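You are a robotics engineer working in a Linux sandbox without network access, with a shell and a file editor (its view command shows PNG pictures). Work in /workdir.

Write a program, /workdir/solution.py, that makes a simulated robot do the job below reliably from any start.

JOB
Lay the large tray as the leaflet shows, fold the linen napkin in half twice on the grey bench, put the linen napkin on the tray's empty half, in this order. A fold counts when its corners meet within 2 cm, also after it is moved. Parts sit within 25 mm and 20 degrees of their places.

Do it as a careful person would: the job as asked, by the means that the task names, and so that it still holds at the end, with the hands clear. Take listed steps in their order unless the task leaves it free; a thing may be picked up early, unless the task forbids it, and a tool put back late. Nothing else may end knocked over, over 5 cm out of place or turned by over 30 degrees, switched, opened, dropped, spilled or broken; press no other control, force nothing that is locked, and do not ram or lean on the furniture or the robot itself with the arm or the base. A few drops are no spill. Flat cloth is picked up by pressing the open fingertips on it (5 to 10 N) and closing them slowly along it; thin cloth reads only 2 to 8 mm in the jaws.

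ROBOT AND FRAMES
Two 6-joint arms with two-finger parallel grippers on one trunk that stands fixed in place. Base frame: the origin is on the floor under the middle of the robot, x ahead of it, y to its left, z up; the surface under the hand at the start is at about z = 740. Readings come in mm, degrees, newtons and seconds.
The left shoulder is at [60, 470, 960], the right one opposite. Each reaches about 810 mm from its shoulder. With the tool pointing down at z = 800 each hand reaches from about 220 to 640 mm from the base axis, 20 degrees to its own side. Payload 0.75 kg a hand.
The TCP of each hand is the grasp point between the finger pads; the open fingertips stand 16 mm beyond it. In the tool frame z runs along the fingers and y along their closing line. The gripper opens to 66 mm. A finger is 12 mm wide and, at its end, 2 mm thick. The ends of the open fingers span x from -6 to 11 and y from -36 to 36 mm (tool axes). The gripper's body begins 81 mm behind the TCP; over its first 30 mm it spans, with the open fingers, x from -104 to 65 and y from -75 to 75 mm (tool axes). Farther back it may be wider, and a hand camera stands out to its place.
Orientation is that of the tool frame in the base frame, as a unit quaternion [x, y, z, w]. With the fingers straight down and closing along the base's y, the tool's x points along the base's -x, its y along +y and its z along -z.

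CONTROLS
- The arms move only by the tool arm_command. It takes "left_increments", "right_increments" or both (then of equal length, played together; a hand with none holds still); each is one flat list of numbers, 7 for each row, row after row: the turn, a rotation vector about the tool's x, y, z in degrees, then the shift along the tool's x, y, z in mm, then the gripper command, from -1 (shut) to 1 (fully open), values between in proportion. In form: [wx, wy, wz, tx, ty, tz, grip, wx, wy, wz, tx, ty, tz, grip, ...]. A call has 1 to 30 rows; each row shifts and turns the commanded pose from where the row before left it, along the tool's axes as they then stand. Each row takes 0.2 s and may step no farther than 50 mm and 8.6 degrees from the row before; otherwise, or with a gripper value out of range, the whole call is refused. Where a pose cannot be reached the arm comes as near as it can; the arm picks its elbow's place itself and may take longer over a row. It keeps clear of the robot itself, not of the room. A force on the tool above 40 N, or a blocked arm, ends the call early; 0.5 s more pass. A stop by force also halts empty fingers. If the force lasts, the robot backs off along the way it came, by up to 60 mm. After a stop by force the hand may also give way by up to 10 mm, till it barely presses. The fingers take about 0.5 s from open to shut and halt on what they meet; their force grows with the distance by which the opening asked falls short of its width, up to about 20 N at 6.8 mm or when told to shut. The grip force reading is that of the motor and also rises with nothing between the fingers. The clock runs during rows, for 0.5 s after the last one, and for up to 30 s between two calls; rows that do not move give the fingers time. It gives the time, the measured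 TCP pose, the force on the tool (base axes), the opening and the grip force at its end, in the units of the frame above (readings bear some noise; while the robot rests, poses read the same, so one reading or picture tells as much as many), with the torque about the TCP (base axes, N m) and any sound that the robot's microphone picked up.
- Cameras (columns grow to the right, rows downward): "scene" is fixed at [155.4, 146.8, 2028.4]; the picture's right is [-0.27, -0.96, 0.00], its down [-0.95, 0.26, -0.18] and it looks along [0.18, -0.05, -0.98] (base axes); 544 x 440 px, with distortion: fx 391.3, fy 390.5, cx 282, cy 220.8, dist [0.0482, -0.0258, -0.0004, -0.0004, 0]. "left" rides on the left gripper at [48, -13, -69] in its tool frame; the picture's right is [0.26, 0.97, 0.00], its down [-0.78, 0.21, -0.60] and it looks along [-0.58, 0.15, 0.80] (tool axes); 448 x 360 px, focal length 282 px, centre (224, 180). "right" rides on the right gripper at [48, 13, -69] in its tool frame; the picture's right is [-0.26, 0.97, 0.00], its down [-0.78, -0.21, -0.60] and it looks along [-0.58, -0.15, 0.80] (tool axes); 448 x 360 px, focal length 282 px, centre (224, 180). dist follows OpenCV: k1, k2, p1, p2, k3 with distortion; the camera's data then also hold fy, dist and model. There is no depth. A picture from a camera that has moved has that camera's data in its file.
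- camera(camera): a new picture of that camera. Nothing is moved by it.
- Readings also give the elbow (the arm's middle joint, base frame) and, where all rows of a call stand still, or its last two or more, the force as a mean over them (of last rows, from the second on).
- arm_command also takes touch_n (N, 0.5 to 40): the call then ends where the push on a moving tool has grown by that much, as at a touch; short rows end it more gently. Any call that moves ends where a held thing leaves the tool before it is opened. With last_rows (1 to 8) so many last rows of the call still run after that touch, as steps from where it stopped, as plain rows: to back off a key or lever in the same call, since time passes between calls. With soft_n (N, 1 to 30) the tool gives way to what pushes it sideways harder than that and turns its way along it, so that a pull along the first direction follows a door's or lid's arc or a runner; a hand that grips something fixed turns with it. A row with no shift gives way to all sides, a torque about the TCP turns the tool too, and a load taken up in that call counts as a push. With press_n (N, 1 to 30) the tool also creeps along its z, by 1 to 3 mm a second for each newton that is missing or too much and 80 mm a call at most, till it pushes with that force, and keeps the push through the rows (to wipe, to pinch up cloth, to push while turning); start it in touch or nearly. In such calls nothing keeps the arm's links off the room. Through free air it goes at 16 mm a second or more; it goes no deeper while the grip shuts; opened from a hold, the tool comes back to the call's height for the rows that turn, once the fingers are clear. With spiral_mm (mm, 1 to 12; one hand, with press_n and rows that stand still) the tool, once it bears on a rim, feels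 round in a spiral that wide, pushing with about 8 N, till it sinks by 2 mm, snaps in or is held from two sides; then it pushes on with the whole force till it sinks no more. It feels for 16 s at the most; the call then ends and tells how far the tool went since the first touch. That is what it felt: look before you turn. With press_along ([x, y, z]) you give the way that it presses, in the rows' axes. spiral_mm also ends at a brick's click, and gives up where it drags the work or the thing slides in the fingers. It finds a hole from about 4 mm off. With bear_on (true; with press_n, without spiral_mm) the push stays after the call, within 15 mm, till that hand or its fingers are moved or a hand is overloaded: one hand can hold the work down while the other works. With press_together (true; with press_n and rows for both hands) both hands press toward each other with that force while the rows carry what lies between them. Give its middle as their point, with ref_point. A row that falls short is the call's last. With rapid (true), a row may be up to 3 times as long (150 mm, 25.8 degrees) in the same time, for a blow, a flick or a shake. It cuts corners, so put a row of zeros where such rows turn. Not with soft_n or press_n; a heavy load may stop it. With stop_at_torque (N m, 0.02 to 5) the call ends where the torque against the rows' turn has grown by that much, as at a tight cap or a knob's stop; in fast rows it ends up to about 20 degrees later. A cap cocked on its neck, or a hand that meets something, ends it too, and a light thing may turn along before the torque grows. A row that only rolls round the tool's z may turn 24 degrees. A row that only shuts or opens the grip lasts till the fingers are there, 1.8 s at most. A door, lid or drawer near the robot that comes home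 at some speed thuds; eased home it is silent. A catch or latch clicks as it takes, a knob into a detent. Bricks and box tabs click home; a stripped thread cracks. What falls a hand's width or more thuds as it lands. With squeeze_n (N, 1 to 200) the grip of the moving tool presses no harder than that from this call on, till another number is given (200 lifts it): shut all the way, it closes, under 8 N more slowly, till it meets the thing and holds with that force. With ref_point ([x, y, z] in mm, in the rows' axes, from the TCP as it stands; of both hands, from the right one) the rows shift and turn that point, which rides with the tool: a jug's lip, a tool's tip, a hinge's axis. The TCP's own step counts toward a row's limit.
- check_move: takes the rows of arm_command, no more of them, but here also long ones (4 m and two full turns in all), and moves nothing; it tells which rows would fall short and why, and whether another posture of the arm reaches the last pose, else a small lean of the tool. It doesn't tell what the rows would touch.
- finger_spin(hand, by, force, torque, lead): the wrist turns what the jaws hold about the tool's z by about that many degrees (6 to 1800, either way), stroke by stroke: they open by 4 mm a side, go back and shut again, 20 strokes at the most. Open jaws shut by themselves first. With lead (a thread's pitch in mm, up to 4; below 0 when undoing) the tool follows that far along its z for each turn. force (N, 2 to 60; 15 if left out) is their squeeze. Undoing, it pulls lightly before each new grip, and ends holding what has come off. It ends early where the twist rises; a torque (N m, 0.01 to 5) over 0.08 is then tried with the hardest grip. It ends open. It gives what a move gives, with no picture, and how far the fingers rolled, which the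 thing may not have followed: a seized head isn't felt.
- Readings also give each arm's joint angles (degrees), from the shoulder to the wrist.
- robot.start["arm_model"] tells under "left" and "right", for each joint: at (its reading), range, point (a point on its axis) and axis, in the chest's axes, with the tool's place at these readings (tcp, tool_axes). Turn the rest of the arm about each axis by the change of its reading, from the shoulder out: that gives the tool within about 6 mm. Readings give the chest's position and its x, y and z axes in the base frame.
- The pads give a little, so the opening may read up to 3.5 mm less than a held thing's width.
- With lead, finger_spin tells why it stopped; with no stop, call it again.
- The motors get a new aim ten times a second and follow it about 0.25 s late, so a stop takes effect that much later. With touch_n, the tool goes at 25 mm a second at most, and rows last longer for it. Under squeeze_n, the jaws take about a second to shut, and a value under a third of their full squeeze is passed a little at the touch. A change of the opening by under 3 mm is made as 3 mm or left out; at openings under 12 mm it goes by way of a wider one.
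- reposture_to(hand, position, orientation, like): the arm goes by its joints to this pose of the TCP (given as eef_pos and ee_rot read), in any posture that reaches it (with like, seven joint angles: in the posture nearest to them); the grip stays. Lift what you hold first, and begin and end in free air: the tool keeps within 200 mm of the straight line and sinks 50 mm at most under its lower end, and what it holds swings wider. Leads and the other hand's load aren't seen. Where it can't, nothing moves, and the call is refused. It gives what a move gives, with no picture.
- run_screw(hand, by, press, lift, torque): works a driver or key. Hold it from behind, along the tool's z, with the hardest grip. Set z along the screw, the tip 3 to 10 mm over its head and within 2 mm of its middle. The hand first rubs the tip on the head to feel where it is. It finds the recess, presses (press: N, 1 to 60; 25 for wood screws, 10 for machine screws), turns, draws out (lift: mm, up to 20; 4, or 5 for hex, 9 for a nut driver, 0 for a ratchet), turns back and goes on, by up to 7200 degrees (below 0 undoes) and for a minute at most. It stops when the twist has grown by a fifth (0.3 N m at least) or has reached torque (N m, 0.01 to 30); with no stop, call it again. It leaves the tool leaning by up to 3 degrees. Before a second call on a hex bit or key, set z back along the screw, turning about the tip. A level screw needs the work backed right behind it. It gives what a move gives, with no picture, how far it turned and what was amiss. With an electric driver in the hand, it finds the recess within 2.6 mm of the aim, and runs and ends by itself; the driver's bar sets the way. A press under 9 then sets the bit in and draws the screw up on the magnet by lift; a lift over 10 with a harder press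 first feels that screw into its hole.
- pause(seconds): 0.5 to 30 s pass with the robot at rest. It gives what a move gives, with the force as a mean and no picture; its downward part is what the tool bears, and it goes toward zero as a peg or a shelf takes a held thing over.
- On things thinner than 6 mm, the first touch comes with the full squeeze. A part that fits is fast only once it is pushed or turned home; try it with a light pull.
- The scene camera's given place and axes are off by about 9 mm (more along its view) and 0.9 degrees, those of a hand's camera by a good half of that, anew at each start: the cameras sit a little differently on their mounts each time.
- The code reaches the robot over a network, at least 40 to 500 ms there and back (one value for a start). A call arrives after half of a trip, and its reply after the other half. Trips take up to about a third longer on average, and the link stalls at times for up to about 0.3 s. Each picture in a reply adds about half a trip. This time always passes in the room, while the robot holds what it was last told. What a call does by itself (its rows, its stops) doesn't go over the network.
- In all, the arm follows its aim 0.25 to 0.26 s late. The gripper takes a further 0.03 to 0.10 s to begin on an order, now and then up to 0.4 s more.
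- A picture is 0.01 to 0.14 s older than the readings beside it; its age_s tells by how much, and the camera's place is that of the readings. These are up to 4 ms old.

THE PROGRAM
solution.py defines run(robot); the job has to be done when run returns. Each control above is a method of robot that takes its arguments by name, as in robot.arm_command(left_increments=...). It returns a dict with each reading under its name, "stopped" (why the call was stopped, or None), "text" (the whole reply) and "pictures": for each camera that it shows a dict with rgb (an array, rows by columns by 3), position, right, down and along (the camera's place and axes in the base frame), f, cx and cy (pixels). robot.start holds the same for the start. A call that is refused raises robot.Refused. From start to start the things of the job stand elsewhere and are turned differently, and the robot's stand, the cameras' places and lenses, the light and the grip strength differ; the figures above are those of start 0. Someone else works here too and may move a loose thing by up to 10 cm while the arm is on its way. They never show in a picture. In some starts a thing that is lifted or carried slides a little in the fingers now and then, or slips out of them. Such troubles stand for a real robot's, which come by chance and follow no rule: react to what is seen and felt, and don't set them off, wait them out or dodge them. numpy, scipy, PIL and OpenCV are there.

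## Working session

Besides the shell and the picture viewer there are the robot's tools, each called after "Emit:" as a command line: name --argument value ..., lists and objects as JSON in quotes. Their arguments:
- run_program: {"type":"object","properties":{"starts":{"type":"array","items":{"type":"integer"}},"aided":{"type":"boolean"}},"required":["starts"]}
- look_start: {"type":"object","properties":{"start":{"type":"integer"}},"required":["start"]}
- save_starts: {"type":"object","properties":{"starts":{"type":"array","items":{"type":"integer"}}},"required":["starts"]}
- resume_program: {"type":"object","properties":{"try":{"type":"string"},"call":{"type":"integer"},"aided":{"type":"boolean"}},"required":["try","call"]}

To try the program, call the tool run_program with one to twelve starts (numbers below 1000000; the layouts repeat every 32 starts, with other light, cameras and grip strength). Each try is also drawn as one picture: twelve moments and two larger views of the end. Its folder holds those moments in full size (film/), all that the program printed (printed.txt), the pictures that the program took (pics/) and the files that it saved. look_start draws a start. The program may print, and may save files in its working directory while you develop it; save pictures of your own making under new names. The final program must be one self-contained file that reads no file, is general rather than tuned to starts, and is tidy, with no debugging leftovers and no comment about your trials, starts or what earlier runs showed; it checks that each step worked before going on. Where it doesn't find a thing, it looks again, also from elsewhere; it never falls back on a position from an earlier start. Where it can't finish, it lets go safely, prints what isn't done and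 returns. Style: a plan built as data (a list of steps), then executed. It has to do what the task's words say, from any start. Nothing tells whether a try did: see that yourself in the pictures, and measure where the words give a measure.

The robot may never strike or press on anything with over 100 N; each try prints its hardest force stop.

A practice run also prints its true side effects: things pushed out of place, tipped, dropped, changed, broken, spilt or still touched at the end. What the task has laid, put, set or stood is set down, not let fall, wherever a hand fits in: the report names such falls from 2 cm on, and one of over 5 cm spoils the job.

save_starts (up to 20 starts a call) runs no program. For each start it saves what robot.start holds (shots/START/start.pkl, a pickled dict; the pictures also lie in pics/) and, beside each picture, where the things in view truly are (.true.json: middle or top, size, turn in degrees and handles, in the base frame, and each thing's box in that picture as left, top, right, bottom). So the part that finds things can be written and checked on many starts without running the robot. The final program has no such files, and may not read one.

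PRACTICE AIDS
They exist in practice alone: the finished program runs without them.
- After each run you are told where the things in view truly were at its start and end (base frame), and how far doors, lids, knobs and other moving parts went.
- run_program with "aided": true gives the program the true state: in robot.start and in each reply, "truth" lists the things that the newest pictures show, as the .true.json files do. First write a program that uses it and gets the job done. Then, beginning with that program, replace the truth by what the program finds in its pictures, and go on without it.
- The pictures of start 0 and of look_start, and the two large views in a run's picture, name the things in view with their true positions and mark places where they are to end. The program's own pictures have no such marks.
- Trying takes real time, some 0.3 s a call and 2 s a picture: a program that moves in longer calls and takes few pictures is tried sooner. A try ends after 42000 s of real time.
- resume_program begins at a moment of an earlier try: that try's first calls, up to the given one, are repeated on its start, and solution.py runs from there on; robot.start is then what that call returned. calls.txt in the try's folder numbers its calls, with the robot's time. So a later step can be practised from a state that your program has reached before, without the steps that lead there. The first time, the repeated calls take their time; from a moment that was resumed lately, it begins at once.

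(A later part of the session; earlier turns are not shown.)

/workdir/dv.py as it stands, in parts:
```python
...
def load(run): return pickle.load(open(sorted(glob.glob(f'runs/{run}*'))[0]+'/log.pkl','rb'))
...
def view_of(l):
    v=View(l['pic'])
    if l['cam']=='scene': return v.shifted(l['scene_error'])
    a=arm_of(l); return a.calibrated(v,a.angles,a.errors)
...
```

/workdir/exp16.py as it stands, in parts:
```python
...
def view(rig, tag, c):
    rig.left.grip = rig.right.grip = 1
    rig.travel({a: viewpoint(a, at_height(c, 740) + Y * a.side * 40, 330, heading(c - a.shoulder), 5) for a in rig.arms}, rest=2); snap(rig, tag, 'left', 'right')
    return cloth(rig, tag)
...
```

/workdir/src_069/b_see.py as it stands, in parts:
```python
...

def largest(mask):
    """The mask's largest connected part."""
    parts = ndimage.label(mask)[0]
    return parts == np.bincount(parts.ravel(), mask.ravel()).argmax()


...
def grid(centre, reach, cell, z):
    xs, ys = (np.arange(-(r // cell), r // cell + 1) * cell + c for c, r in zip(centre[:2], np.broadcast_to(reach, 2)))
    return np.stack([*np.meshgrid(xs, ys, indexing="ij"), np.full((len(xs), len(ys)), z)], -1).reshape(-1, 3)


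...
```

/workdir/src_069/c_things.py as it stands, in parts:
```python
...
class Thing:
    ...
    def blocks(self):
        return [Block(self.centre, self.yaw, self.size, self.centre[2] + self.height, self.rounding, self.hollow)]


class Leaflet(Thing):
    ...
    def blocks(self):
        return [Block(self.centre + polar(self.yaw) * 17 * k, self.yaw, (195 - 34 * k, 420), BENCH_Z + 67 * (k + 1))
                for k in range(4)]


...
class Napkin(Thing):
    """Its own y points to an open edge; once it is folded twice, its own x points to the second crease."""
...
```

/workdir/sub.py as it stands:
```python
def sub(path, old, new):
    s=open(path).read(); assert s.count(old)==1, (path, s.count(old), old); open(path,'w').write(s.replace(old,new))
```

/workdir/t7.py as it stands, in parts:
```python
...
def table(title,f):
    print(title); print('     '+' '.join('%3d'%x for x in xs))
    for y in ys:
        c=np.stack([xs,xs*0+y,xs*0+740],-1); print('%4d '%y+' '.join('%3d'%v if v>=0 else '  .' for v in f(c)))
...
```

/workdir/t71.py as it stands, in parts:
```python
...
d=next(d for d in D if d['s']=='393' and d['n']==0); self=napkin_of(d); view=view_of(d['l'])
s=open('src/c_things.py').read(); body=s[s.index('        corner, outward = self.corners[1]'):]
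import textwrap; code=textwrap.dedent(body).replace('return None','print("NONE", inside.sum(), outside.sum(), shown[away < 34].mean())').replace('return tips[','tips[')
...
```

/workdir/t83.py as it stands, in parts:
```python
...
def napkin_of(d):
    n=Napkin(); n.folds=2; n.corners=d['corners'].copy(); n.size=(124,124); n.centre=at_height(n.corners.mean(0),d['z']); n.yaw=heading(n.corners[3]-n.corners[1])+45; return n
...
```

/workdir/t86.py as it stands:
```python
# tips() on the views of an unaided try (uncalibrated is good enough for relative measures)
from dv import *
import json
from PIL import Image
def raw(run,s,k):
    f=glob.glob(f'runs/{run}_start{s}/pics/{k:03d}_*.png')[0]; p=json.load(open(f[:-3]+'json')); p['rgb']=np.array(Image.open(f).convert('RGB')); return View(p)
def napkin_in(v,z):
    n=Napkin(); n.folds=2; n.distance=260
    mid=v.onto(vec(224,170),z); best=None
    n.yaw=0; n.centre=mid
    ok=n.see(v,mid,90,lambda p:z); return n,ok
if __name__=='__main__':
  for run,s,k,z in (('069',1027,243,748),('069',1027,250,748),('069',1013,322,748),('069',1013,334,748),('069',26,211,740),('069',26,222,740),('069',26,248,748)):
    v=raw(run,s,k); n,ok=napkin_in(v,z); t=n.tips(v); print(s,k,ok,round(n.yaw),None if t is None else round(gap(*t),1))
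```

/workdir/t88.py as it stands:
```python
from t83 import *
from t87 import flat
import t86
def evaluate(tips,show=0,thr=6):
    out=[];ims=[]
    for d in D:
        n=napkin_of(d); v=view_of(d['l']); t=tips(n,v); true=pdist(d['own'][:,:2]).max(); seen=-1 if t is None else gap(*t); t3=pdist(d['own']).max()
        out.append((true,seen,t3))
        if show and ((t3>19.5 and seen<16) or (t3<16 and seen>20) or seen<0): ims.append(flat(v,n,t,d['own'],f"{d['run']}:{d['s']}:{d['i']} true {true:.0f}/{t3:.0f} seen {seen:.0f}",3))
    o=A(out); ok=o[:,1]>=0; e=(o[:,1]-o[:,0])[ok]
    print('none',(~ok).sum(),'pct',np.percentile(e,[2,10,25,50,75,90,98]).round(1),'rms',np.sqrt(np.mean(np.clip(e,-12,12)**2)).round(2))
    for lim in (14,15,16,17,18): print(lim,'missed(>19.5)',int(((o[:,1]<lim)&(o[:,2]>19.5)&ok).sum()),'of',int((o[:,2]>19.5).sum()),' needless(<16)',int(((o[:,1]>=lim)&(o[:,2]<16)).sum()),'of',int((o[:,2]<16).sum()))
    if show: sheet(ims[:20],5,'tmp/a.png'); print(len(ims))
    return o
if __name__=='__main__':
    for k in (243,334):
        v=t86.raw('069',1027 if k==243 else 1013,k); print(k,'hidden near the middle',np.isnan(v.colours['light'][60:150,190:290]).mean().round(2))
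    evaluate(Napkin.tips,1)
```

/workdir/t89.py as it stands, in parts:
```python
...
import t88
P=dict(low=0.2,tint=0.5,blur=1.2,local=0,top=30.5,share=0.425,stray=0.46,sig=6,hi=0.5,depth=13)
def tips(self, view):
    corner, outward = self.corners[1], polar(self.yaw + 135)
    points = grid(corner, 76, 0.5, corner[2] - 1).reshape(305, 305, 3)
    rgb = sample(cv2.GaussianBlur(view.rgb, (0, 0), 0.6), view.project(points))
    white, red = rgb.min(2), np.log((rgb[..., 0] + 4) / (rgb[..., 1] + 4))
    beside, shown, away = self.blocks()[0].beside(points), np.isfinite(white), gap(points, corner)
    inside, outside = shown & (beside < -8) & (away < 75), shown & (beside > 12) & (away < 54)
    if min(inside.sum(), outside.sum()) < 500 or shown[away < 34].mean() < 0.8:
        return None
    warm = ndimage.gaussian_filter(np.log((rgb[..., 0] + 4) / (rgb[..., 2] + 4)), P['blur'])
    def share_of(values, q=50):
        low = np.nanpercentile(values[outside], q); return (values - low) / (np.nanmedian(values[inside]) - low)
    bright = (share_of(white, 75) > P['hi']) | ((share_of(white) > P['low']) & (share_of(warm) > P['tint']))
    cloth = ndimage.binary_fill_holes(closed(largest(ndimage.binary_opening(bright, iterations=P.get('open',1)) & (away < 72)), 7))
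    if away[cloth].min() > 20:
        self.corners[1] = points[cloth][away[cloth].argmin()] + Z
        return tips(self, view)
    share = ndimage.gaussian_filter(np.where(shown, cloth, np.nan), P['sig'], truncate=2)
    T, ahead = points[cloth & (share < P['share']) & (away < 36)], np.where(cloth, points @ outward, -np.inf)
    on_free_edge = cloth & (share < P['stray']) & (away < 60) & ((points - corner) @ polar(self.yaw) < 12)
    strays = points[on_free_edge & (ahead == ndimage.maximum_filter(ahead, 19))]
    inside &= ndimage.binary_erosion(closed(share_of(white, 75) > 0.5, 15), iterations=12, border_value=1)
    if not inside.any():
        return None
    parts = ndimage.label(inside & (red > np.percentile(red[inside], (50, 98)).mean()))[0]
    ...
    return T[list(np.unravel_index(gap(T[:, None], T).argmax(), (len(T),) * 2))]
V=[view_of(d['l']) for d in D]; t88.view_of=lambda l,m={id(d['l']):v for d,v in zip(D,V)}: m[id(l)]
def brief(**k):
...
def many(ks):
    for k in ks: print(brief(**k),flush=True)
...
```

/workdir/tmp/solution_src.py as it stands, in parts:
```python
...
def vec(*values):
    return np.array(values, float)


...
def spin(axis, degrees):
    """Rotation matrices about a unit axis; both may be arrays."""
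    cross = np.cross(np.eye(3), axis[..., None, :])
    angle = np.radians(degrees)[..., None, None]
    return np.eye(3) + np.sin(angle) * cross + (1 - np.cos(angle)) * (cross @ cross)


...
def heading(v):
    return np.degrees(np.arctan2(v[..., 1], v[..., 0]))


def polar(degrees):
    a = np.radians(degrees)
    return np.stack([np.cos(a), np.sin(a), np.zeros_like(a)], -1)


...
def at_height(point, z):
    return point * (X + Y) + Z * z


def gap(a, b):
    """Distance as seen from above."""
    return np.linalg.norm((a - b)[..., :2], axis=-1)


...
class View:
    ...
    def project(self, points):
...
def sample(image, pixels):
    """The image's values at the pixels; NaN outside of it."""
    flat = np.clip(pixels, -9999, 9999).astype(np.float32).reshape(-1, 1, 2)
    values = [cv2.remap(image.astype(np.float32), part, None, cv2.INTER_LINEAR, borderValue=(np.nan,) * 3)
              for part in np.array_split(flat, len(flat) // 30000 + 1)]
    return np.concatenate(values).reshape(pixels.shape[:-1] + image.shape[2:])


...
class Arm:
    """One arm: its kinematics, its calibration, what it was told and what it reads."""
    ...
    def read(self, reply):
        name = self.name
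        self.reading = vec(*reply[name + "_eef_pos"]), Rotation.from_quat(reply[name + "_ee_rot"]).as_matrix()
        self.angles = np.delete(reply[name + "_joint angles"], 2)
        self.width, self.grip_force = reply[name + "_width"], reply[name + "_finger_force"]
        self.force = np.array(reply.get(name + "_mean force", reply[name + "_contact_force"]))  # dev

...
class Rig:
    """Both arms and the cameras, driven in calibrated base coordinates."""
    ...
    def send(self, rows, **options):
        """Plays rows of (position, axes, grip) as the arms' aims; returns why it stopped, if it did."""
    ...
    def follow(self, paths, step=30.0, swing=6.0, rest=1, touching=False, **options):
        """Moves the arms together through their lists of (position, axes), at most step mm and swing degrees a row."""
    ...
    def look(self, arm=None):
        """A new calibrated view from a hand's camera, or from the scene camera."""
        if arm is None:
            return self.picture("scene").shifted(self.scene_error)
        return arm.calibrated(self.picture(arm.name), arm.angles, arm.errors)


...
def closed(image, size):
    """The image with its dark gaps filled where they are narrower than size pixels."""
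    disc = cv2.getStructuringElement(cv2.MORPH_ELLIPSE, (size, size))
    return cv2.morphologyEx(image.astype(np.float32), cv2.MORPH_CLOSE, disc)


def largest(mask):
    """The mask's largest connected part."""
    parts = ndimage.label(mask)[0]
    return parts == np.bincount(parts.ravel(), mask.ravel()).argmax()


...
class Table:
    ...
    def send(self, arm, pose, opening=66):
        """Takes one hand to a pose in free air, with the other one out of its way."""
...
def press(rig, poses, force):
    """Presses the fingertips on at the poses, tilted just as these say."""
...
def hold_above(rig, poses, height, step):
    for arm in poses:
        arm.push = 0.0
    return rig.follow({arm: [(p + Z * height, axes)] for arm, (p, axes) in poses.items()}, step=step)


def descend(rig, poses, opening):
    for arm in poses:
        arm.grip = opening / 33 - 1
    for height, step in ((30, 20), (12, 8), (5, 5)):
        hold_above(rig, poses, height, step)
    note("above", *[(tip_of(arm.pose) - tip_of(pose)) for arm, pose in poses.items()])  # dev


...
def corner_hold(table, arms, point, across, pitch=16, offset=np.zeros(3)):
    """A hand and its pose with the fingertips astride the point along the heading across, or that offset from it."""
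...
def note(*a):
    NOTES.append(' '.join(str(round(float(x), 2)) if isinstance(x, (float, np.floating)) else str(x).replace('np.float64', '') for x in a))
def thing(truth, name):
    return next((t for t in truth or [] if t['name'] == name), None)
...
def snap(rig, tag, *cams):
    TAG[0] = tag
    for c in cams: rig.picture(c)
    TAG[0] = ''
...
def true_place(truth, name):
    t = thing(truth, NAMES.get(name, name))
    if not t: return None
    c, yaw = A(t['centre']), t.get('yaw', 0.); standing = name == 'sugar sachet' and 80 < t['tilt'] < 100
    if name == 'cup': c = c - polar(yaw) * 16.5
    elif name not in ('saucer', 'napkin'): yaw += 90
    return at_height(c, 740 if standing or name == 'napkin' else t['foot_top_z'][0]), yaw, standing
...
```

```bash
cd /workdir && free -m | head -2; python3 - <<'EOF'
s=open('t89.py').read()
s=s.replace("V=[view_of(d['l']) for d in D];","def slim(l):\n    v=view_of(l); v.colours=None; return v\nV=[slim(d['l']) for d in D];")
s=s.replace("def tips(self, view):","def tips(self, view, again=True):").replace("    if away[cloth].min() > 20:\n","    if away[cloth].min() > 20:\n        if not again: return None\n").replace("return tips(self, view)","return tips(self, view, False)")
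open('t89.py','w').write(s)
EOF
time timeout 500 python3 t89.py
```

```text
               total        used        free      shared  buff/cache   available
Mem:            3984         278        3799          13          60        3705
{'low': 9} none 0 pct [-14.3  -7.5   0.5   5.4  15.4] rms 5.24 [(4, 41), (5, 29), (7, 22), (11, 18), (13, 13)]
{} none 36 pct [-14.3  -7.3   0.2   3.6   8.8] rms 4.73 [(5, 28), (6, 18), (7, 13), (11, 9), (12, 5)]
{'low': 0.1} none 48 pct [-14.3  -7.7   0.3   3.6   8.5] rms 4.79 [(6, 27), (6, 15), (8, 11), (11, 6), (12, 4)]
{'low': 0.3} none 29 pct [-13.7  -7.    0.3   3.9   8.8] rms 4.71 [(8, 33), (8, 20), (10, 14), (12, 9), (14, 5)]
{'low': 0.1, 'tint': 0.7} none 50 pct [-14.9  -7.8   0.4   3.5   8.3] rms 4.92 [(7, 25), (7, 14), (9, 9), (12, 6), (13, 3)]
{'low': 0.2, 'tint': 0.7} none 40 pct [-14.1  -7.7   0.3   3.4   8.8] rms 4.79 [(5, 24), (5, 16), (8, 11), (11, 8), (12, 5)]
{'local': 25} none 36 pct [-13.4  -6.7   0.6   7.5  15.1] rms 5.46 [(3, 37), (3, 30), (4, 26), (4, 20), (5, 15)]
{'local': 18} none 36 pct [-13.4  -7.    0.5   6.3  13.5] rms 5.29 [(3, 37), (3, 32), (5, 27), (5, 22), (7, 15)]
{'local': 25, 'mix': 1} none 36 pct [-13.6  -7.1   0.4   4.4  10.4] rms 4.95 [(4, 34), (4, 27), (5, 17), (6, 10), (10, 5)]
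{'top': 29} none 36 pct [-13.9  -6.8   0.5   3.7   8.5] rms 4.59 [(5, 32), (6, 20), (7, 14), (9, 10), (10, 5)]
{'blur': 2} none 35 pct [-14.2  -7.8   0.2   3.6   8.8] rms 4.84 [(6, 27), (7, 20), (8, 11), (10, 9), (13, 5)]
{'low': 0.0, 'tint': 0.8, 'blur': 2} none 51 pct [-14.9  -7.8   0.6   3.7   8.4] rms 4.95 [(7, 23), (7, 16), (8, 11), (11, 8), (12, 4)]
real	2m50.042s
user	2m17.793s
sys	0m23.676s
```

```bash
cd /workdir && cat > t90.py <<'EOF'
from t89 import *
import traceback,sys
k=0
for d,v in zip(D,V):
    n=napkin_of(d)
    def tr(frame,event,arg):
        if frame.f_code.co_name!='tips': return None
        if event=='return' and arg is None:
            L=frame.f_locals; print(d['run'],d['s'],d['i'],d['z'],'line',frame.f_lineno,[int(L[x].sum()) for x in ('inside','outside','bright','cloth') if x in L],len(L.get('T',[])),len(L.get('stripes',[])))
        return tr
    sys.settrace(tr); t=tips(n,v); sys.settrace(None)
    k+=t is None
    if k>8: break
EOF
python3 t90.py
```

```text
041 257 75 748.0 line 19 [4171, 27443, 12918, 5029] 0 0
041 257 75 748.0 line 21 [13637, 21410, 49107, 18446] 0 0
041 257 78 748.0 line 19 [3887, 28405, 13417, 4301] 0 0
041 257 78 748.0 line 21 [13637, 21410, 49944, 18976] 0 0
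041 260 68 748.0 line 19 [4210, 28436, 10385, 5050] 0 0
041 260 68 748.0 line 21 [13867, 21179, 49749, 17767] 0 0
041 266 73 748.0 line 19 [3153, 27501, 8046, 3295] 0 0
041 266 73 748.0 line 21 [14924, 20192, 46108, 15583] 0 0
046 294 35 740.0 line 32 [12476, 20668, 57520, 39874] 0 2872
053 321 84 748.0 line 19 [6648, 26733, 13380, 7163] 0 0
053 321 84 748.0 line 21 [14607, 20510, 48929, 18990] 0 0
053 323 75 748.0 line 19 [4168, 29603, 10415, 5102] 0 0
053 323 75 748.0 line 21 [13694, 21350, 44761, 15610] 0 0
053 324 78 748.0 line 19 [5546, 25432, 13816, 4225] 0 0
053 324 78 748.0 line 21 [14973, 20170, 47609, 17642] 0 0
053 325 77 748.0 line 19 [5412, 24691, 10777, 5578] 0 0
053 325 77 748.0 line 21 [15101, 20026, 46818, 16845] 0 0
```

```bash
cd /workdir && python3 - <<'EOF'
s=open('t89.py').read()
s=s.replace("ndimage.binary_fill_holes(closed(largest(ndimage.binary_opening(bright, iterations=P.get('open',1)) & (away < 72)), 7))","ndimage.binary_fill_holes(largest((closed(ndimage.binary_opening(bright, iterations=P.get('open',1)), P.get('close',9)) > 0) & (away < 72)))")
s=s.replace("top=30.5","top=29.5")
s=s[:s.index("    many([")]+"    many([dict(),dict(low=0.1),dict(low=0.2,tint=0.7),dict(local=25,mix=1),dict(open=2),dict(close=7)]); evaluate(tips,1)\n"
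open('t89.py','w').write(s)
EOF
time timeout 500 python3 t89.py
```

```text
{} none 37 pct [-14.1  -7.1   0.2   3.7   8.6] rms 4.65 [(6, 27), (6, 19), (7, 12), (9, 9), (11, 5)]
{'low': 0.1} none 48 pct [-18.2  -7.1   0.5   3.7   8.4] rms 4.66 [(7, 28), (7, 18), (9, 12), (10, 7), (12, 2)]
{'low': 0.2, 'tint': 0.7} none 36 pct [-13.4  -7.2   0.4   3.3   8.5] rms 4.62 [(5, 25), (6, 17), (7, 10), (8, 8), (12, 3)]
{'local': 25, 'mix': 1} none 37 pct [-13.7  -7.1   0.6   4.2  10.2] rms 4.83 [(4, 33), (4, 27), (5, 16), (7, 10), (8, 4)]
{'open': 2} none 37 pct [-17.3  -7.3   0.4   3.7   8.4] rms 4.70 [(6, 28), (6, 19), (8, 11), (10, 9), (11, 5)]
{'close': 7} none 37 pct [-14.1  -7.    0.4   3.7   8.6] rms 4.65 [(5, 29), (6, 20), (7, 13), (9, 10), (11, 5)]
none 37 pct [-14.1  -7.1  -3.2   0.2   2.4   3.7   8.6] rms 4.65
14 missed(>19.5) 6 of 59  needless(<16) 27 of 153
15 missed(>19.5) 6 of 59  needless(<16) 19 of 153
16 missed(>19.5) 7 of 59  needless(<16) 12 of 153
17 missed(>19.5) 9 of 59  needless(<16) 9 of 153
18 missed(>19.5) 11 of 59  needless(<16) 5 of 153
45
real	1m38.420s
user	1m26.127s
sys	0m9.880s
```

View /workdir/tmp/a.png

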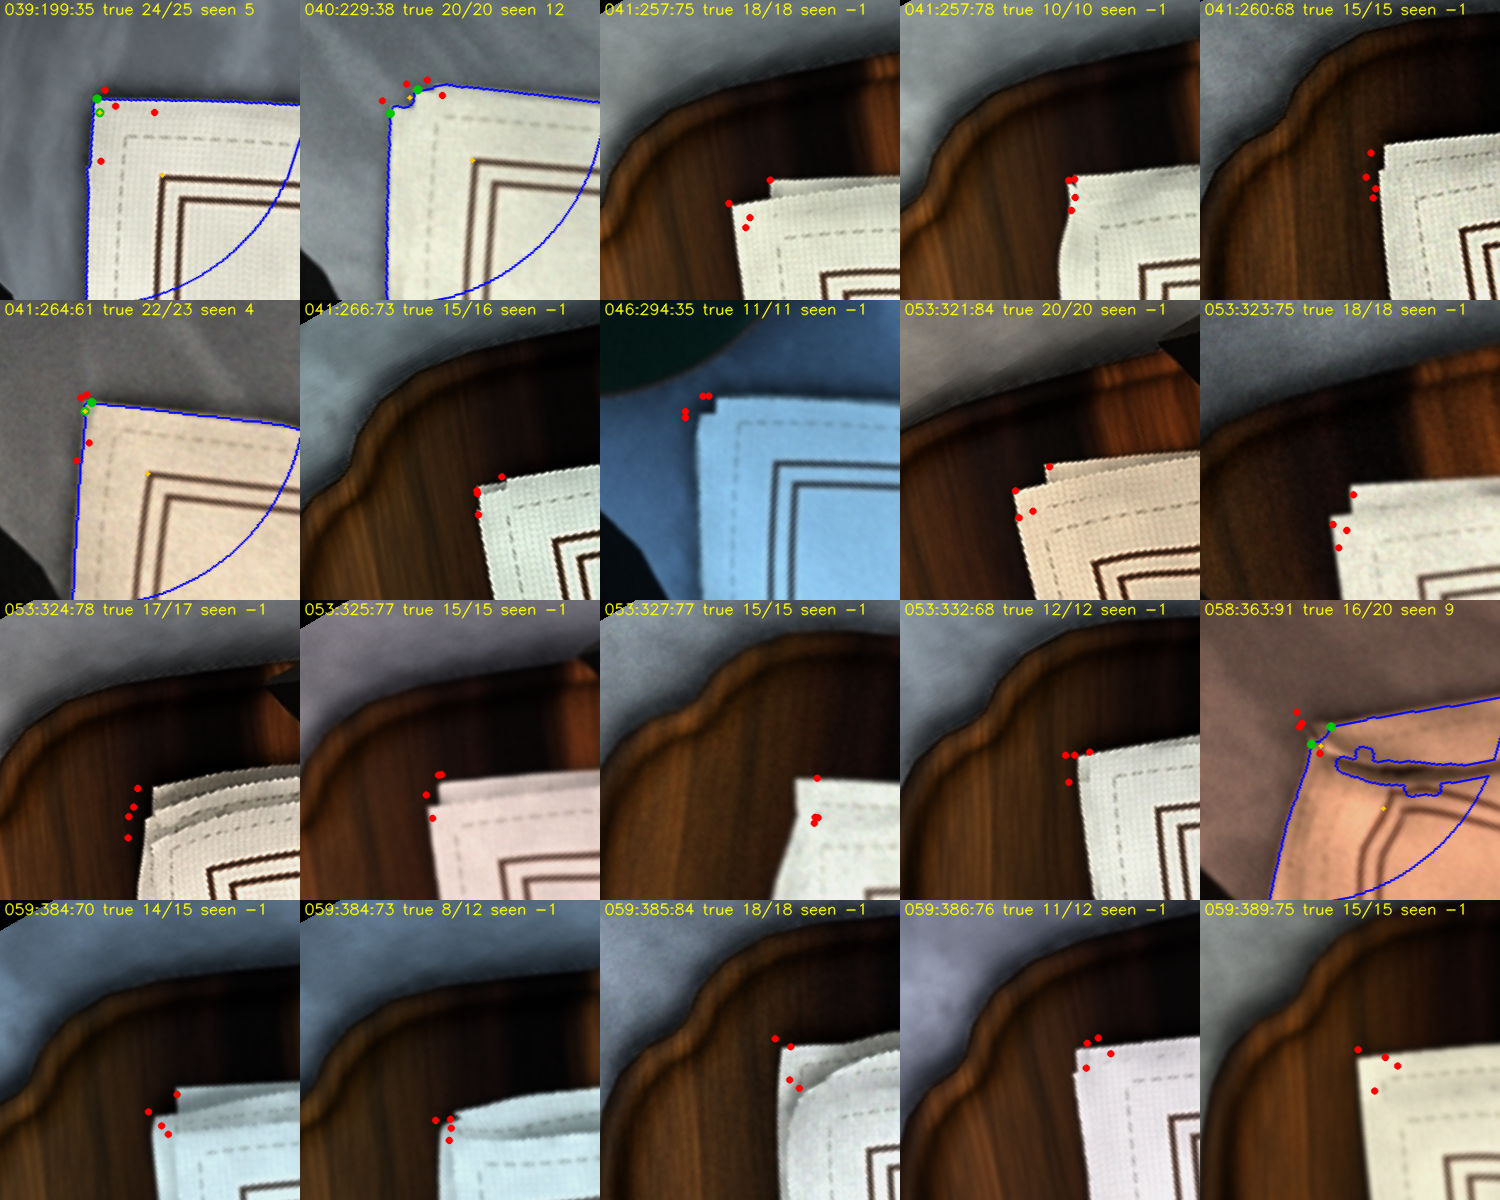

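```bash
cd /workdir && python3 - <<'EOF'
s=open('t89.py').read()
s=s.replace("ndimage.binary_fill_holes(largest((closed(ndimage.binary_opening(bright, iterations=P.get('open',1)), P.get('close',9)) > 0) & (away < 72)))","ndimage.binary_fill_holes(part_at((closed(ndimage.binary_opening(bright, iterations=P.get('open',1)), P.get('close',9)) > 0) & (away < 72), inside))")
s=s.replace("def tips(","def part_at(mask,seed):\n    parts = ndimage.label(mask)[0]\n    return parts == np.bincount(parts.ravel(), (mask&seed).ravel()).argmax()\ndef tips(",1)
s=s.replace("tint=0.5","tint=0.7")
s=s[:s.index("    many([")]+"    many([dict(low=0.15),dict(low=0.25),dict(tint=0.85),dict(local=25,mix=1),dict(local=25,mix=2),dict(close=7)]); evaluate(tips,1)\n"
open('t89.py','w').write(s)
EOF
time timeout 500 python3 t89.py
```

```text
{'low': 0.15} none 0 pct [-13.4  -7.3   0.2   3.2   8.4] rms 4.57 [(8, 33), (8, 19), (9, 13), (11, 9), (14, 3)]
{'low': 0.25} none 0 pct [-13.4  -7.1   0.2   3.3   8.6] rms 4.55 [(7, 32), (7, 20), (9, 13), (10, 9), (14, 3)]
{'tint': 0.85} none 1 pct [-13.7  -7.3   0.1   3.5   8.9] rms 4.68 [(8, 31), (8, 22), (9, 13), (11, 11), (14, 5)]
{'local': 25, 'mix': 1} none 0 pct [-11.9  -6.9   0.4   4.1   9.1] rms 4.67 [(5, 40), (5, 26), (6, 16), (9, 10), (10, 4)]
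{'local': 25, 'mix': 2} none 0 pct [-11.9  -6.8   0.3   3.4   8.9] rms 4.58 [(5, 38), (6, 23), (7, 13), (9, 8), (11, 4)]
{'close': 7} none 0 pct [-13.2  -7.1   0.1   3.3   8.2] rms 4.53 [(6, 32), (6, 21), (9, 14), (9, 10), (14, 4)]
none 0 pct [-13.2  -7.1  -3.4   0.1   2.    3.3   8.2] rms 4.49
14 missed(>19.5) 6 of 59  needless(<16) 31 of 153
15 missed(>19.5) 7 of 59  needless(<16) 20 of 153
16 missed(>19.5) 8 of 59  needless(<16) 13 of 153
17 missed(>19.5) 9 of 59  needless(<16) 9 of 153
18 missed(>19.5) 14 of 59  needless(<16) 3 of 153
9
real	1m28.080s
user	1m16.481s
sys	0m9.357s
```

View /workdir/tmp/a.png

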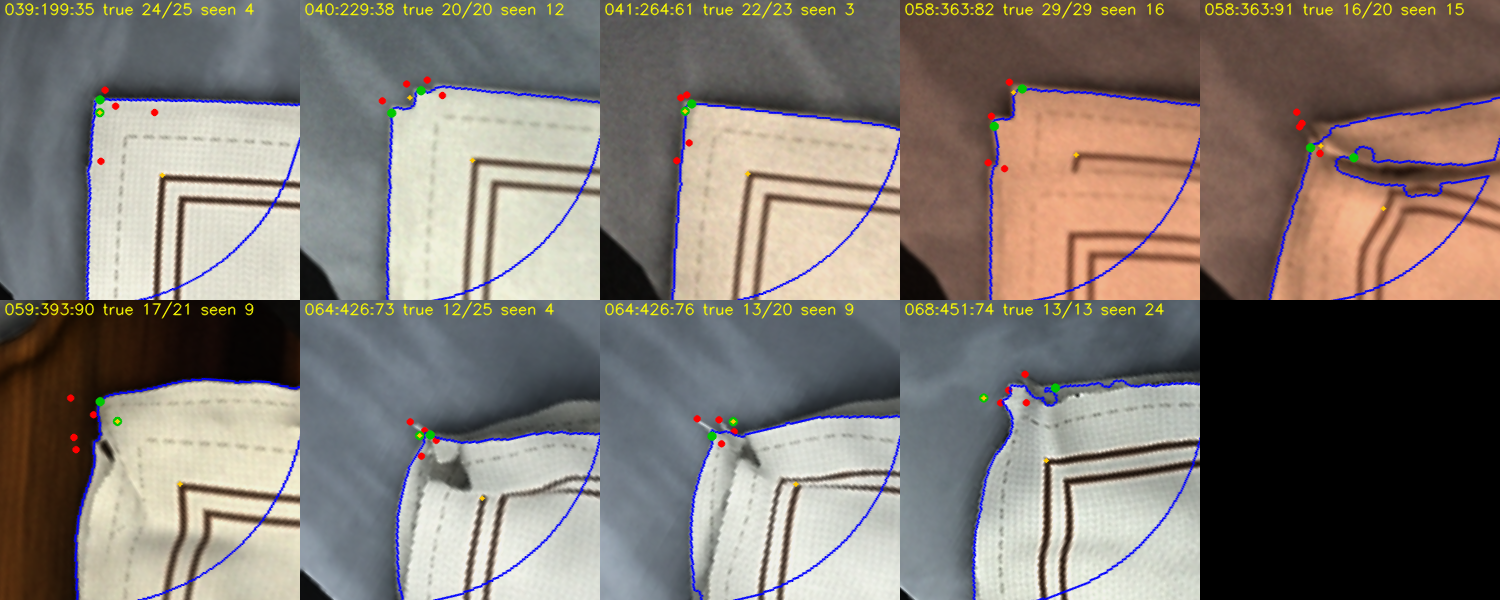

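```bash
cd /workdir && grep -n "largest" src/*.py && python3 - <<'EOF'
from sub import sub
import re
s=open('src/c_things.py').read()
a=s.index('    def tips(self, view):')
s=s[:a]+'''    def cloth_around(self, view, corner):
        """A fine grid round a corner; on it, where there is cloth and where a stripe. None if it is out of sight."""
        points = grid(corner, 76, 0.5, corner[2] - 1).reshape(305, 305, 3)
        rgb = sample(cv2.GaussianBlur(view.rgb, (0, 0), 0.6), view.project(points))
        white, tint = rgb.min(2), np.log((rgb[..., :1] + 4) / (rgb[..., 1:] + 4))
        beside, shown, away = self.blocks()[0].beside(points), np.isfinite(white), gap(points, corner)
        inside, outside = shown & (beside < -8) & (away < 75), shown & (beside > 12) & (away < 54)
        if min(inside.sum(), outside.sum()) < 500 or shown[away < 34].mean() < 0.8:
            return None

        def likeness(values, percentile=50):
            ground = np.nanpercentile(values[outside], percentile)
            return (values - ground) / (np.nanmedian(values[inside]) - ground)
        lit = likeness(white, 75) > 0.5
        shaded = (likeness(white) > 0.2) & (likeness(ndimage.gaussian_filter(tint[..., 1], 1.2)) > 0.7)
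        cloth = ndimage.binary_fill_holes(part_at((closed(ndimage.binary_opening(lit | shaded), 9) > 0) & (away < 72),
                                                  inside))
        inside &= ndimage.binary_erosion(closed(lit, 15), iterations=12, border_value=1)
        if not inside.any():
            return None
        parts = ndimage.label(inside & (tint[..., 0] > np.percentile(tint[inside, 0], (50, 98)).mean()))[0]
        return points, np.where(shown, cloth, np.nan), (parts > 0) & (np.bincount(parts.ravel())[parts] > 200)

    def tips(self, view):
        """The two layers' corners that lie farthest apart, or None; the outline shows some, the stripes the top one."""
        corner, outward = self.corners[1], polar(self.yaw + 135)
        seen = self.cloth_around(view, corner)
        if seen is None:
            return None
        points, cover, stripes = seen
        cloth, share, away = cover > 0, ndimage.gaussian_filter(cover, 6, truncate=2), gap(points, corner)
        tips, ahead = points[cloth & (share < 0.425) & (away < 36)], np.where(cloth, points @ outward, -np.inf)
        on_free_edge = cloth & (share < 0.46) & (away < 60) & ((points - corner) @ polar(self.yaw) < 12)
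        strays = points[on_free_edge & (ahead == ndimage.maximum_filter(ahead, 19))]
        if not len(tips) or not stripes.any():
            return None
        top = points[stripes][np.argmax(points[stripes] @ outward)] + outward * 29.5
        tips = np.r_[tips[tips @ outward > np.max(tips @ outward) - 13], strays, [top]]
        self.dbg = points[cloth & ~ndimage.binary_erosion(cloth)]  # dev
        return tips[list(np.unravel_index(gap(tips[:, None], tips).argmax(), (len(tips),) * 2))]
'''
open('src/c_things.py','w').write(s)
sub('src/b_see.py','''def largest(mask):
    """The mask's largest connected part."""
    parts = ndimage.label(mask)[0]
    return parts == np.bincount(parts.ravel(), mask.ravel()).argmax()''','''def part_at(mask, seed):
    """The mask's connected part that covers most of the seed."""
    parts = ndimage.label(mask)[0]
    return mask & (parts == np.bincount(parts.ravel(), (mask & seed).ravel()).argmax())''')
EOF
cat sub.py; cat > t91.py <<'EOF'
from t88 import *
far=[]
for d in D:
    n=napkin_of(d); far.append(gap(d['own'],n.corners[1]).min())
print('corner off by',np.percentile(far,[50,90,98,100]), [(d['run'],d['s'],d['i'],round(f)) for d,f in zip(D,far) if f>17])
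evaluate(Napkin.tips)
EOF
python3 t91.py; python3 t86.py; cat mkres.py
```

```text
src/b_see.py:15:def largest(mask):
src/b_see.py:16:    """The mask's largest connected part."""
src/c_things.py:279:        cloth = ndimage.binary_fill_holes(closed(largest(bright & (away < 72)), 7))
def sub(path, old, new):
    s=open(path).read(); assert s.count(old)==1, (path, s.count(old), old); open(path,'w').write(s.replace(old,new))
corner off by [ 5.4 14.6 22.9 28.8] [('039', '206', 35, 18), ('040', '233', 36, 23), ('046', '292', 35, 19), ('046', '292', 38, 25), ('046', '292', 41, 21), ('046', '292', 44, 20), ('046', '299', 36, 18), ('053', '327', 77, 22), ('059', '393', 67, 29), ('059', '393', 69, 28), ('059', '393', 71, 28), ('059', '393', 73, 28), ('059', '394', 70, 19), ('068', '498', 68, 23), ('068', '498', 71, 21), ('068', '498', 74, 20), ('068', '498', 80, 18), ('070', '26', 67, 20)]
none 4 pct [-13.3  -7.2  -3.5   0.1   2.1   3.3   8.3] rms 4.53
14 missed(>19.5) 6 of 59  needless(<16) 31 of 153
15 missed(>19.5) 7 of 59  needless(<16) 20 of 153
16 missed(>19.5) 8 of 59  needless(<16) 13 of 153
17 missed(>19.5) 9 of 59  needless(<16) 9 of 153
18 missed(>19.5) 14 of 59  needless(<16) 3 of 153
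1027 243 True -23 10.6
1027 250 True -25 11.1
1013 322 True -7 25.8
1013 334 True -9 26.2
26 211 True 5 15.0
26 222 True 10 10.3
26 248 True -5 15.4
# mkres.py <first step index> run:start:tag[:k] ...  -> expres.py, prints the call numbers to resume at
from dv import *
import base64,re,zlib
def nums(s): return [float(x) for x in re.findall(r'-?\d+\.?\d*',s)]
first,last_=map(int,sys.argv[1].split(':')); S={}
for a in sys.argv[2:]:
    run,s,step=a.split(':'); r=f'runs/{run}_start{s}'
    L=pickle.load(open(r+'/log.pkl','rb')); N=open(r+'/notes.txt').read().split('\n')
    name={'F1':'RESULT fold the napkin in half ','F2':'RESULT fold the napkin in half again'}[step]
    k=next(k for k,l in enumerate(N) if l.startswith(name))
    i=int([l for l in N[:k] if l.startswith('pic ')][-1].split()[1]); see=nums([l for l in N[:k] if l.startswith('see napkin')][-1])
    calls=[l.split() for l in open(r+'/calls.txt')]; cam=[c for c in calls if c[3]=='camera'][i]; prev=[c for c in calls if int(c[0])<int(cam[0]) and c[3]=='arm_command'][-1]
    key=tuple(np.round(L[i]['arms']['right']['reading'][0]).tolist())
    S[key]=dict(arms=L[i]['arms'],scene=L[i]['scene_error'],centre=A(see[1:4]),yaw=see[4],folds=int(step[1]))
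    print(f'{run}_start{s}',prev[0],prev[1])
open('expres.py','w').write(f'''
import base64,zlib
STATE=pickle.loads(zlib.decompress(base64.b64decode({base64.b64encode(zlib.compress(pickle.dumps(S)))!r})))
def _init(self, robot):
    self.robot=robot; p=A(robot.start['right_eef_pos']); st=self.st=STATE[min(STATE,key=lambda k:np.linalg.norm(A(k)-p))]
    self.left,self.right=Arm.__new__(Arm),Arm.__new__(Arm); self.left.__dict__.update(st['arms']['left']); self.right.__dict__.update(st['arms']['right'])
    self.arms=self.left,self.right; self.scene_error=st['scene']; self.reply=robot.start
Rig.__init__=_init
def begin(table):
    st,n=table.rig.st,table.napkin; n.centre,n.yaw,n.folds=st['centre'],st['yaw'],st['folds']; n.size=n.sizes[n.folds][0]; note('VARIANT',{{}})
_make_plan=make_plan
def make_plan(table):
    plan=_make_plan(table)
    return plan[1:2]+[('relocate',lambda t:t.locate(t.napkin))]+plan[{first}:{last_}]
''')
```

```bash
cd /workdir && python3 - <<'EOF'
from sub import sub
sub('src/c_things.py','''    def cloth_around(self, view, corner):
        """A fine grid round a corner; on it, where there is cloth and where a stripe. None if it is out of sight."""
        points = grid(corner, 76, 0.5, corner[2] - 1).reshape(305, 305, 3)
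''','''    def open_corner(self, view, tries=2):
        """A fine grid round the open corner, and where on it there is cloth and where a stripe; None if unclear."""
        corner = self.corners[1]
        points = grid(corner, 76, 0.5, corner[2] - 1).reshape(305, 305, 3)
''')
sub('src/c_things.py','''        cloth = ndimage.binary_fill_holes(part_at((closed(ndimage.binary_opening(lit | shaded), 9) > 0) & (away < 72),
                                                  inside))
        inside &= ndimage.binary_erosion(closed(lit, 15), iterations=12, border_value=1)
        if not inside.any():
            return None
''','''        cloth = (closed(ndimage.binary_opening(lit | shaded), 9) > 0) & (away < 72)
        cloth = ndimage.binary_fill_holes(part_at(cloth, inside))
        if tries and 20 < away[cloth].min(initial=99) < 72:
            self.corners[1] = points[cloth][away[cloth].argmin()] + Z
            return self.open_corner(view, tries - 1)
        inside &= ndimage.binary_erosion(closed(lit, 15), iterations=12, border_value=1)
        if not inside.any():
            return None
''')
sub('src/c_things.py','''        corner, outward = self.corners[1], polar(self.yaw + 135)
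        seen = self.cloth_around(view, corner)
        if seen is None:
            return None
        points, cover, stripes = seen
''','''        seen = self.open_corner(view)
        if seen is None:
            return None
        (points, cover, stripes), corner, outward = seen, self.corners[1], polar(self.yaw + 135)
''')
EOF
python3 t91.py | tail -6
cat > mkres4.py <<'EOF'
# mkres4.py body.py run:start:picidx ... -> expres.py; resume just before that picture, with the state of then
from dv import *
import base64,zlib,re
def nums(s): return [float(x) for x in re.findall(r'-?\d+\.?\d*',s)]
S={}; body=open(sys.argv[1]).read()
for a in sys.argv[2:]:
    run,s,i=a.split(':'); r=f'runs/{run}_start{s}'; i=int(i)
    L=pickle.load(open(r+'/log.pkl','rb')); N=open(r+'/notes.txt').read().split('\n')
    cam=[c for c in (l.split() for l in open(r+'/calls.txt')) if c[3]=='camera'][i]
    P={}
    for l in L[:i+1]:
        for n in ('leaflet','tray','saucer','cup','sugar sachet','sugar holder'):
            p=true_place(l['truth'],n)
            if p: P[n]=p
    before=N[:next(k for k,l in enumerate(N) if l.startswith(f'pic {i} '))]
    c=A(nums([x for x in before if x.startswith('corners')][-1].split(']] ')[0])[:8]).reshape(4,2); z=nums([x for x in before if x.startswith('see napkin')][-1])[3]
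    front=float(next(l for l in N if l.startswith('front ')).split()[1])-3
    S[tuple(np.round(np.r_[L[i]['arms']['right']['reading'][0],L[i]['arms']['left']['reading'][0]]).tolist())]=dict(arms=L[i]['arms'],scene=L[i]['scene_error'],P=P,corners=np.c_[c,np.full(4,z+2.5)],z=z,front=front,cam=L[i]['cam'])
    print(r,'call',int(cam[0])-1,L[i]['tag'])
open('expres.py','w').write(f'''
import base64,zlib
STATE=pickle.loads(zlib.decompress(base64.b64decode({base64.b64encode(zlib.compress(pickle.dumps(S)))!r})))
def _init(self, robot):
    self.robot=robot; p=np.r_[robot.start['right_eef_pos'],robot.start['left_eef_pos']]; st=self.st=STATE[min(STATE,key=lambda k:np.linalg.norm(A(k)-p))]
    self.left,self.right=Arm.__new__(Arm),Arm.__new__(Arm); self.left.__dict__.update(st['arms']['left']); self.right.__dict__.update(st['arms']['right'])
    self.arms=self.left,self.right; self.scene_error=st['scene']; self.reply=robot.start
Rig.__init__=_init
def begin(table):
    note('VARIANT',{{}}); st=table.rig.st; n=table.napkin
    for t in table.solids:
        if t.name in st['P']: t.centre,t.yaw=st['P'][t.name][:2]
    table.sachet.standing=st['P']['sugar sachet'][2]; table.front=st['front']
    n.folds=2; n.corners=st['corners']; n.size=(124,124); n.centre=at_height(n.corners.mean(0),st['z']); n.yaw=heading(n.corners[3]-n.corners[1])+45
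'''+body)
EOF
cat > bodyA.py <<'EOF'
def tell(table, what, arm):
    snap(table.rig, what, arm.name); t=thing(table.rig.truth,'linen napkin'); n=table.napkin
    if t: c=A(t['own_corners']); print(what, round(pdist(c).max()), round(pdist(c[:,:2]).max()), ((c-at_height(n.corners[1],table.rig.st['z']))@spin(Z,n.yaw+135)).round().astype(int).tolist(), t['top_z'])
def remedy(table):
    rig,n=table.rig,table.napkin; arm=getattr(rig,rig.st['cam']); TAG[0]='tips'
    tips=n.tips(rig.look(arm)); tell(table,'before',arm); out=polar(n.yaw+135); mid=tips.mean(0)
    _,pose=corner_hold(table,[arm],mid-out*6,n.yaw+45); p,axes=pose
    for kind in KINDS:
        if kind=='sweep':
            table.send(arm,(p-out*35+Z*50,axes),10); descend(rig,{arm:(p-out*35+Z*2,axes)},10)
            rig.follow({arm:[(p+out*25+Z*5,axes),(p+out*30+Z*50,axes)]},step=8)
        if kind=='pat':
            table.send(arm,(p+Z*50,axes),0); descend(rig,{arm:pose},0); press(rig,{arm:pose},7); tell(table,'pressed',arm); hold_above(rig,{arm:pose},40,8)
        if kind=='iron':
            q=(p-out*8,axes); table.send(arm,(q[0]+Z*50,axes),4); descend(rig,{arm:q},4); press(rig,{arm:q},3); tell(table,'pressed',arm)
            rig.follow({arm:[(q[0]+out*20,axes)]},step=4,touching=True); tell(table,'drawn',arm); hold_above(rig,{arm:(q[0]+out*20,axes)},40,8)
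        table.send(*corner_hold(table,[arm],n.corners[1],n.yaw+45,0,vec(40,0,-130))); tell(table,kind,arm)
KINDS=['sweep','pat','iron']
def make_plan(table): return [('remedy',remedy)]
EOF
python3 mkres4.py bodyA.py 046:292:41 064:426:73 058:363:102 039:192:36 && ./mk.sh expres.py
```

```text
none 0 pct [-13.2  -7.1  -3.4   0.1   2.    3.3   8.2] rms 4.49
14 missed(>19.5) 6 of 59  needless(<16) 31 of 153
15 missed(>19.5) 7 of 59  needless(<16) 20 of 153
16 missed(>19.5) 8 of 59  needless(<16) 13 of 153
17 missed(>19.5) 9 of 59  needless(<16) 9 of 153
18 missed(>19.5) 14 of 59  needless(<16) 3 of 153
runs/046_start292 call 113 tips
runs/064_start426 call 234 tips
runs/058_start363 call 382 tips
runs/039_start192 call 97 tips
```

Emit:
resume_program --try "046_start292" --call 113 --aided true

```text
start 292: the program ran to its end; ended at 289 s after 34 calls; force stops 0; side effects: none; picture: runs/073_start292/film.png
truly, at the start (base frame, mm): green saucer middle [359.0, 208.0, 751.0], turned -117.0 degrees; green cup middle [550.0, 223.0, 771.0], turned -72.0 degrees; sugar sachet middle [649.0, -346.0, 781.0], turned -92.0 degrees; linen napkin middle [481.0, -106.0, 740.0], its own corners [[335.0, 28.0, 740.0], [347.0, -252.0, 740.0], [627.0, -240.0, 740.0], [615.0, 40.0, 740.0]], 100% lying open; grey bench top [610.0, -200.0, 740.0], turned -90.0 degrees; tray's empty half top [440.0, -382.0, 748.0], turned -90.0 degrees; large wooden tray middle [440.0, -465.0, 748.0], turned -90.0 degrees; sugar holder middle [649.0, -346.0, 752.0], turned -92.0 degrees
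truly, at the end (base frame, mm): green saucer middle [359.0, 208.0, 751.0], turned -117.0 degrees; green cup middle [550.0, 223.0, 771.0], turned -72.0 degrees; sugar sachet middle [649.0, -346.0, 781.0], turned -92.0 degrees; linen napkin middle [404.0, 47.0, 746.0], its own corners [[347.0, 102.0, 753.0], [345.0, 101.0, 751.0], [352.0, 113.0, 745.0], [350.0, 105.0, 764.0]], 20% lying open; grey bench top [610.0, -200.0, 740.0], turned -90.0 degrees; tray's empty half top [440.0, -382.0, 748.0], turned -90.0 degrees; large wooden tray middle [440.0, -465.0, 748.0], turned -90.0 degrees
before 27 16 [[-4, 18, 13], [-4, 19, 10], [1, 4, 0], [-6, 14, 24]] 764.0
sweep 23 13 [[26, 17, 12], [25, 19, 9], [30, 6, 1], [26, 13, 23]] 763.0
pressed 19 13 [[26, 15, 6], [26, 17, 5], [30, 5, 0], [27, 12, 17]] 757.0
pat 24 14 [[28, 14, 12], [28, 17, 9], [32, 3, 1], [28, 11, 23]] 763.0
pressed 22 14 [[26, 14, 12], [27, 16, 10], [31, 3, 3], [26, 10, 23]] 763.0
drawn 20 14 [[46, 13, 11], [47, 15, 9], [51, 2, 4], [46, 9, 22]] 762.0
iron 21 14 [[50, 12, 13], [50, 15, 11], [54, 1, 5], [50, 8, 24]] 764.0
```

Emit:
resume_program --try "064_start426" --call 234 --aided true

```text
start 426: the program ran to its end; ended at 599 s after 34 calls; force stops 0; side effects: none; picture: runs/074_start426/film.png
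truly, at the start (base frame, mm): green saucer middle [368.0, 233.0, 751.0], turned -86.0 degrees; green cup middle [552.0, 271.0, 771.0], turned 130.0 degrees; sugar sachet middle [582.0, -230.0, 781.0], turned -88.0 degrees; linen napkin middle [381.0, -53.0, 740.0], its own corners [[248.0, 94.0, 740.0], [234.0, -186.0, 740.0], [514.0, -199.0, 740.0], [528.0, 80.0, 740.0]], 100% lying open; grey bench top [560.0, -150.0, 740.0], turned -90.0 degrees; tray's empty half top [390.0, -332.0, 748.0], turned -90.0 degrees; microwave timer dial middle [550.0, 827.0, 1007.0], turned to 0.0 degrees (shut 0.0, open 300.0); microwave power dial middle [550.0, 827.0, 1104.0], turned to 180.0 degrees (shut 0.0, open 180.0); large wooden tray middle [390.0, -415.0, 748.0], turned -90.0 degrees; sugar holder middle [582.0, -230.0, 752.0], turned -88.0 degrees
truly, at the end (base frame, mm): green saucer middle [424.0, -493.0, 759.0], turned -84.0 degrees; green cup middle [406.0, -491.0, 786.0], turned -172.0 degrees; sugar sachet middle [308.0, -505.0, 750.0], turned 180.0 degrees; linen napkin middle [421.0, 84.0, 747.0], its own corners [[376.0, 148.0, 751.0], [385.0, 139.0, 767.0], [380.0, 145.0, 755.0], [377.0, 137.0, 749.0]], 17% lying open; grey bench top [560.0, -150.0, 740.0], turned -90.0 degrees; tray's empty half top [390.0, -332.0, 748.0], turned -90.0 degrees; large wooden tray middle [390.0, -415.0, 748.0], turned -90.0 degrees
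truly, parts that move: microwave timer dial turns from 0 (shut) to 300 (open) degrees: 0 at the start, 0 to 0 on the way, 0 at the end; microwave power dial turns from 0 (shut) to 180 (open) degrees: 180 at the start, 180 to 180 on the way, 180 at the end
before 25 12 [[-12, 3, 0], [-23, 1, 23], [-18, 1, 10], [-23, 8, 5]] 763.0
sweep 24 12 [[42, 1, 0], [32, -2, 22], [37, 0, 9], [31, 6, 5]] 762.0
pressed 21 12 [[40, 0, 7], [28, -2, 24], [35, -1, 12], [29, 5, 6]] 764.0
pat 20 12 [[42, 0, 9], [30, -2, 25], [36, -1, 13], [32, 5, 8]] 765.0
pressed 22 13 [[40, 0, 10], [28, -2, 28], [35, -1, 16], [30, 5, 10]] 768.0
drawn 21 13 [[60, 2, 11], [47, 0, 28], [55, 0, 17], [50, 7, 10]] 768.0
iron 20 13 [[64, 4, 11], [52, 1, 27], [59, 2, 15], [54, 9, 9]] 767.0
```

Emit:
resume_program --try "039_start192" --call 97 --aided true

```text
start 192: the program ran to its end; ended at 276 s after 33 calls; force stops 0; side effects: none; picture: runs/075_start192/film.png
truly, at the start (base frame, mm): green saucer middle [326.0, 265.0, 751.0], turned -85.0 degrees; green cup middle [639.0, 252.0, 771.0], turned 117.0 degrees; sugar sachet middle [566.0, -303.0, 781.0], turned -78.0 degrees; linen napkin middle [400.0, -50.0, 740.0], its own corners [[255.0, 85.0, 740.0], [265.0, -195.0, 740.0], [545.0, -185.0, 740.0], [535.0, 95.0, 740.0]], 100% lying open; grey bench top [560.0, -150.0, 740.0], turned -90.0 degrees; tray's empty half top [390.0, -332.0, 748.0], turned -90.0 degrees; sugar holder middle [566.0, -303.0, 752.0], turned -78.0 degrees; large wooden tray middle [390.0, -415.0, 748.0], turned -90.0 degrees; leaflet middle [737.0, -483.0, 873.0], turned -98.0 degrees
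truly, at the end (base frame, mm): green saucer middle [326.0, 265.0, 751.0], turned -85.0 degrees; green cup middle [639.0, 252.0, 771.0], turned 117.0 degrees; sugar sachet middle [566.0, -303.0, 781.0], turned -78.0 degrees; linen napkin middle [368.0, -15.0, 744.0], its own corners [[307.0, 45.0, 753.0], [302.0, 42.0, 754.0], [301.0, 46.0, 740.0], [308.0, 42.0, 754.0]], 20% lying open; grey bench top [560.0, -150.0, 740.0], turned -90.0 degrees; tray's empty half top [390.0, -332.0, 748.0], turned -90.0 degrees; large wooden tray middle [390.0, -415.0, 748.0], turned -90.0 degrees
before 17 7 [[-14, -2, 11], [-11, 4, 0], [-10, 1, 0], [-17, 0, 15]] 758.0
sweep 15 6 [[43, -2, 13], [44, 4, 14], [47, 1, 0], [41, 1, 13]] 758.0
pressed 17 8 [[43, -2, 13], [44, 4, 14], [48, 1, 0], [40, 0, 15]] 758.0
pat 16 8 [[44, -2, 13], [46, 4, 14], [49, 1, 0], [41, 0, 14]] 758.0
pressed 15 8 [[42, -2, 12], [44, 4, 13], [48, 1, 0], [40, 0, 13]] 758.0
drawn 17 8 [[62, -4, 14], [63, 3, 15], [67, 0, 0], [59, -1, 15]] 758.0
iron 16 8 [[66, -3, 13], [68, 2, 14], [71, 0, 0], [63, -2, 14]] 758.0
```

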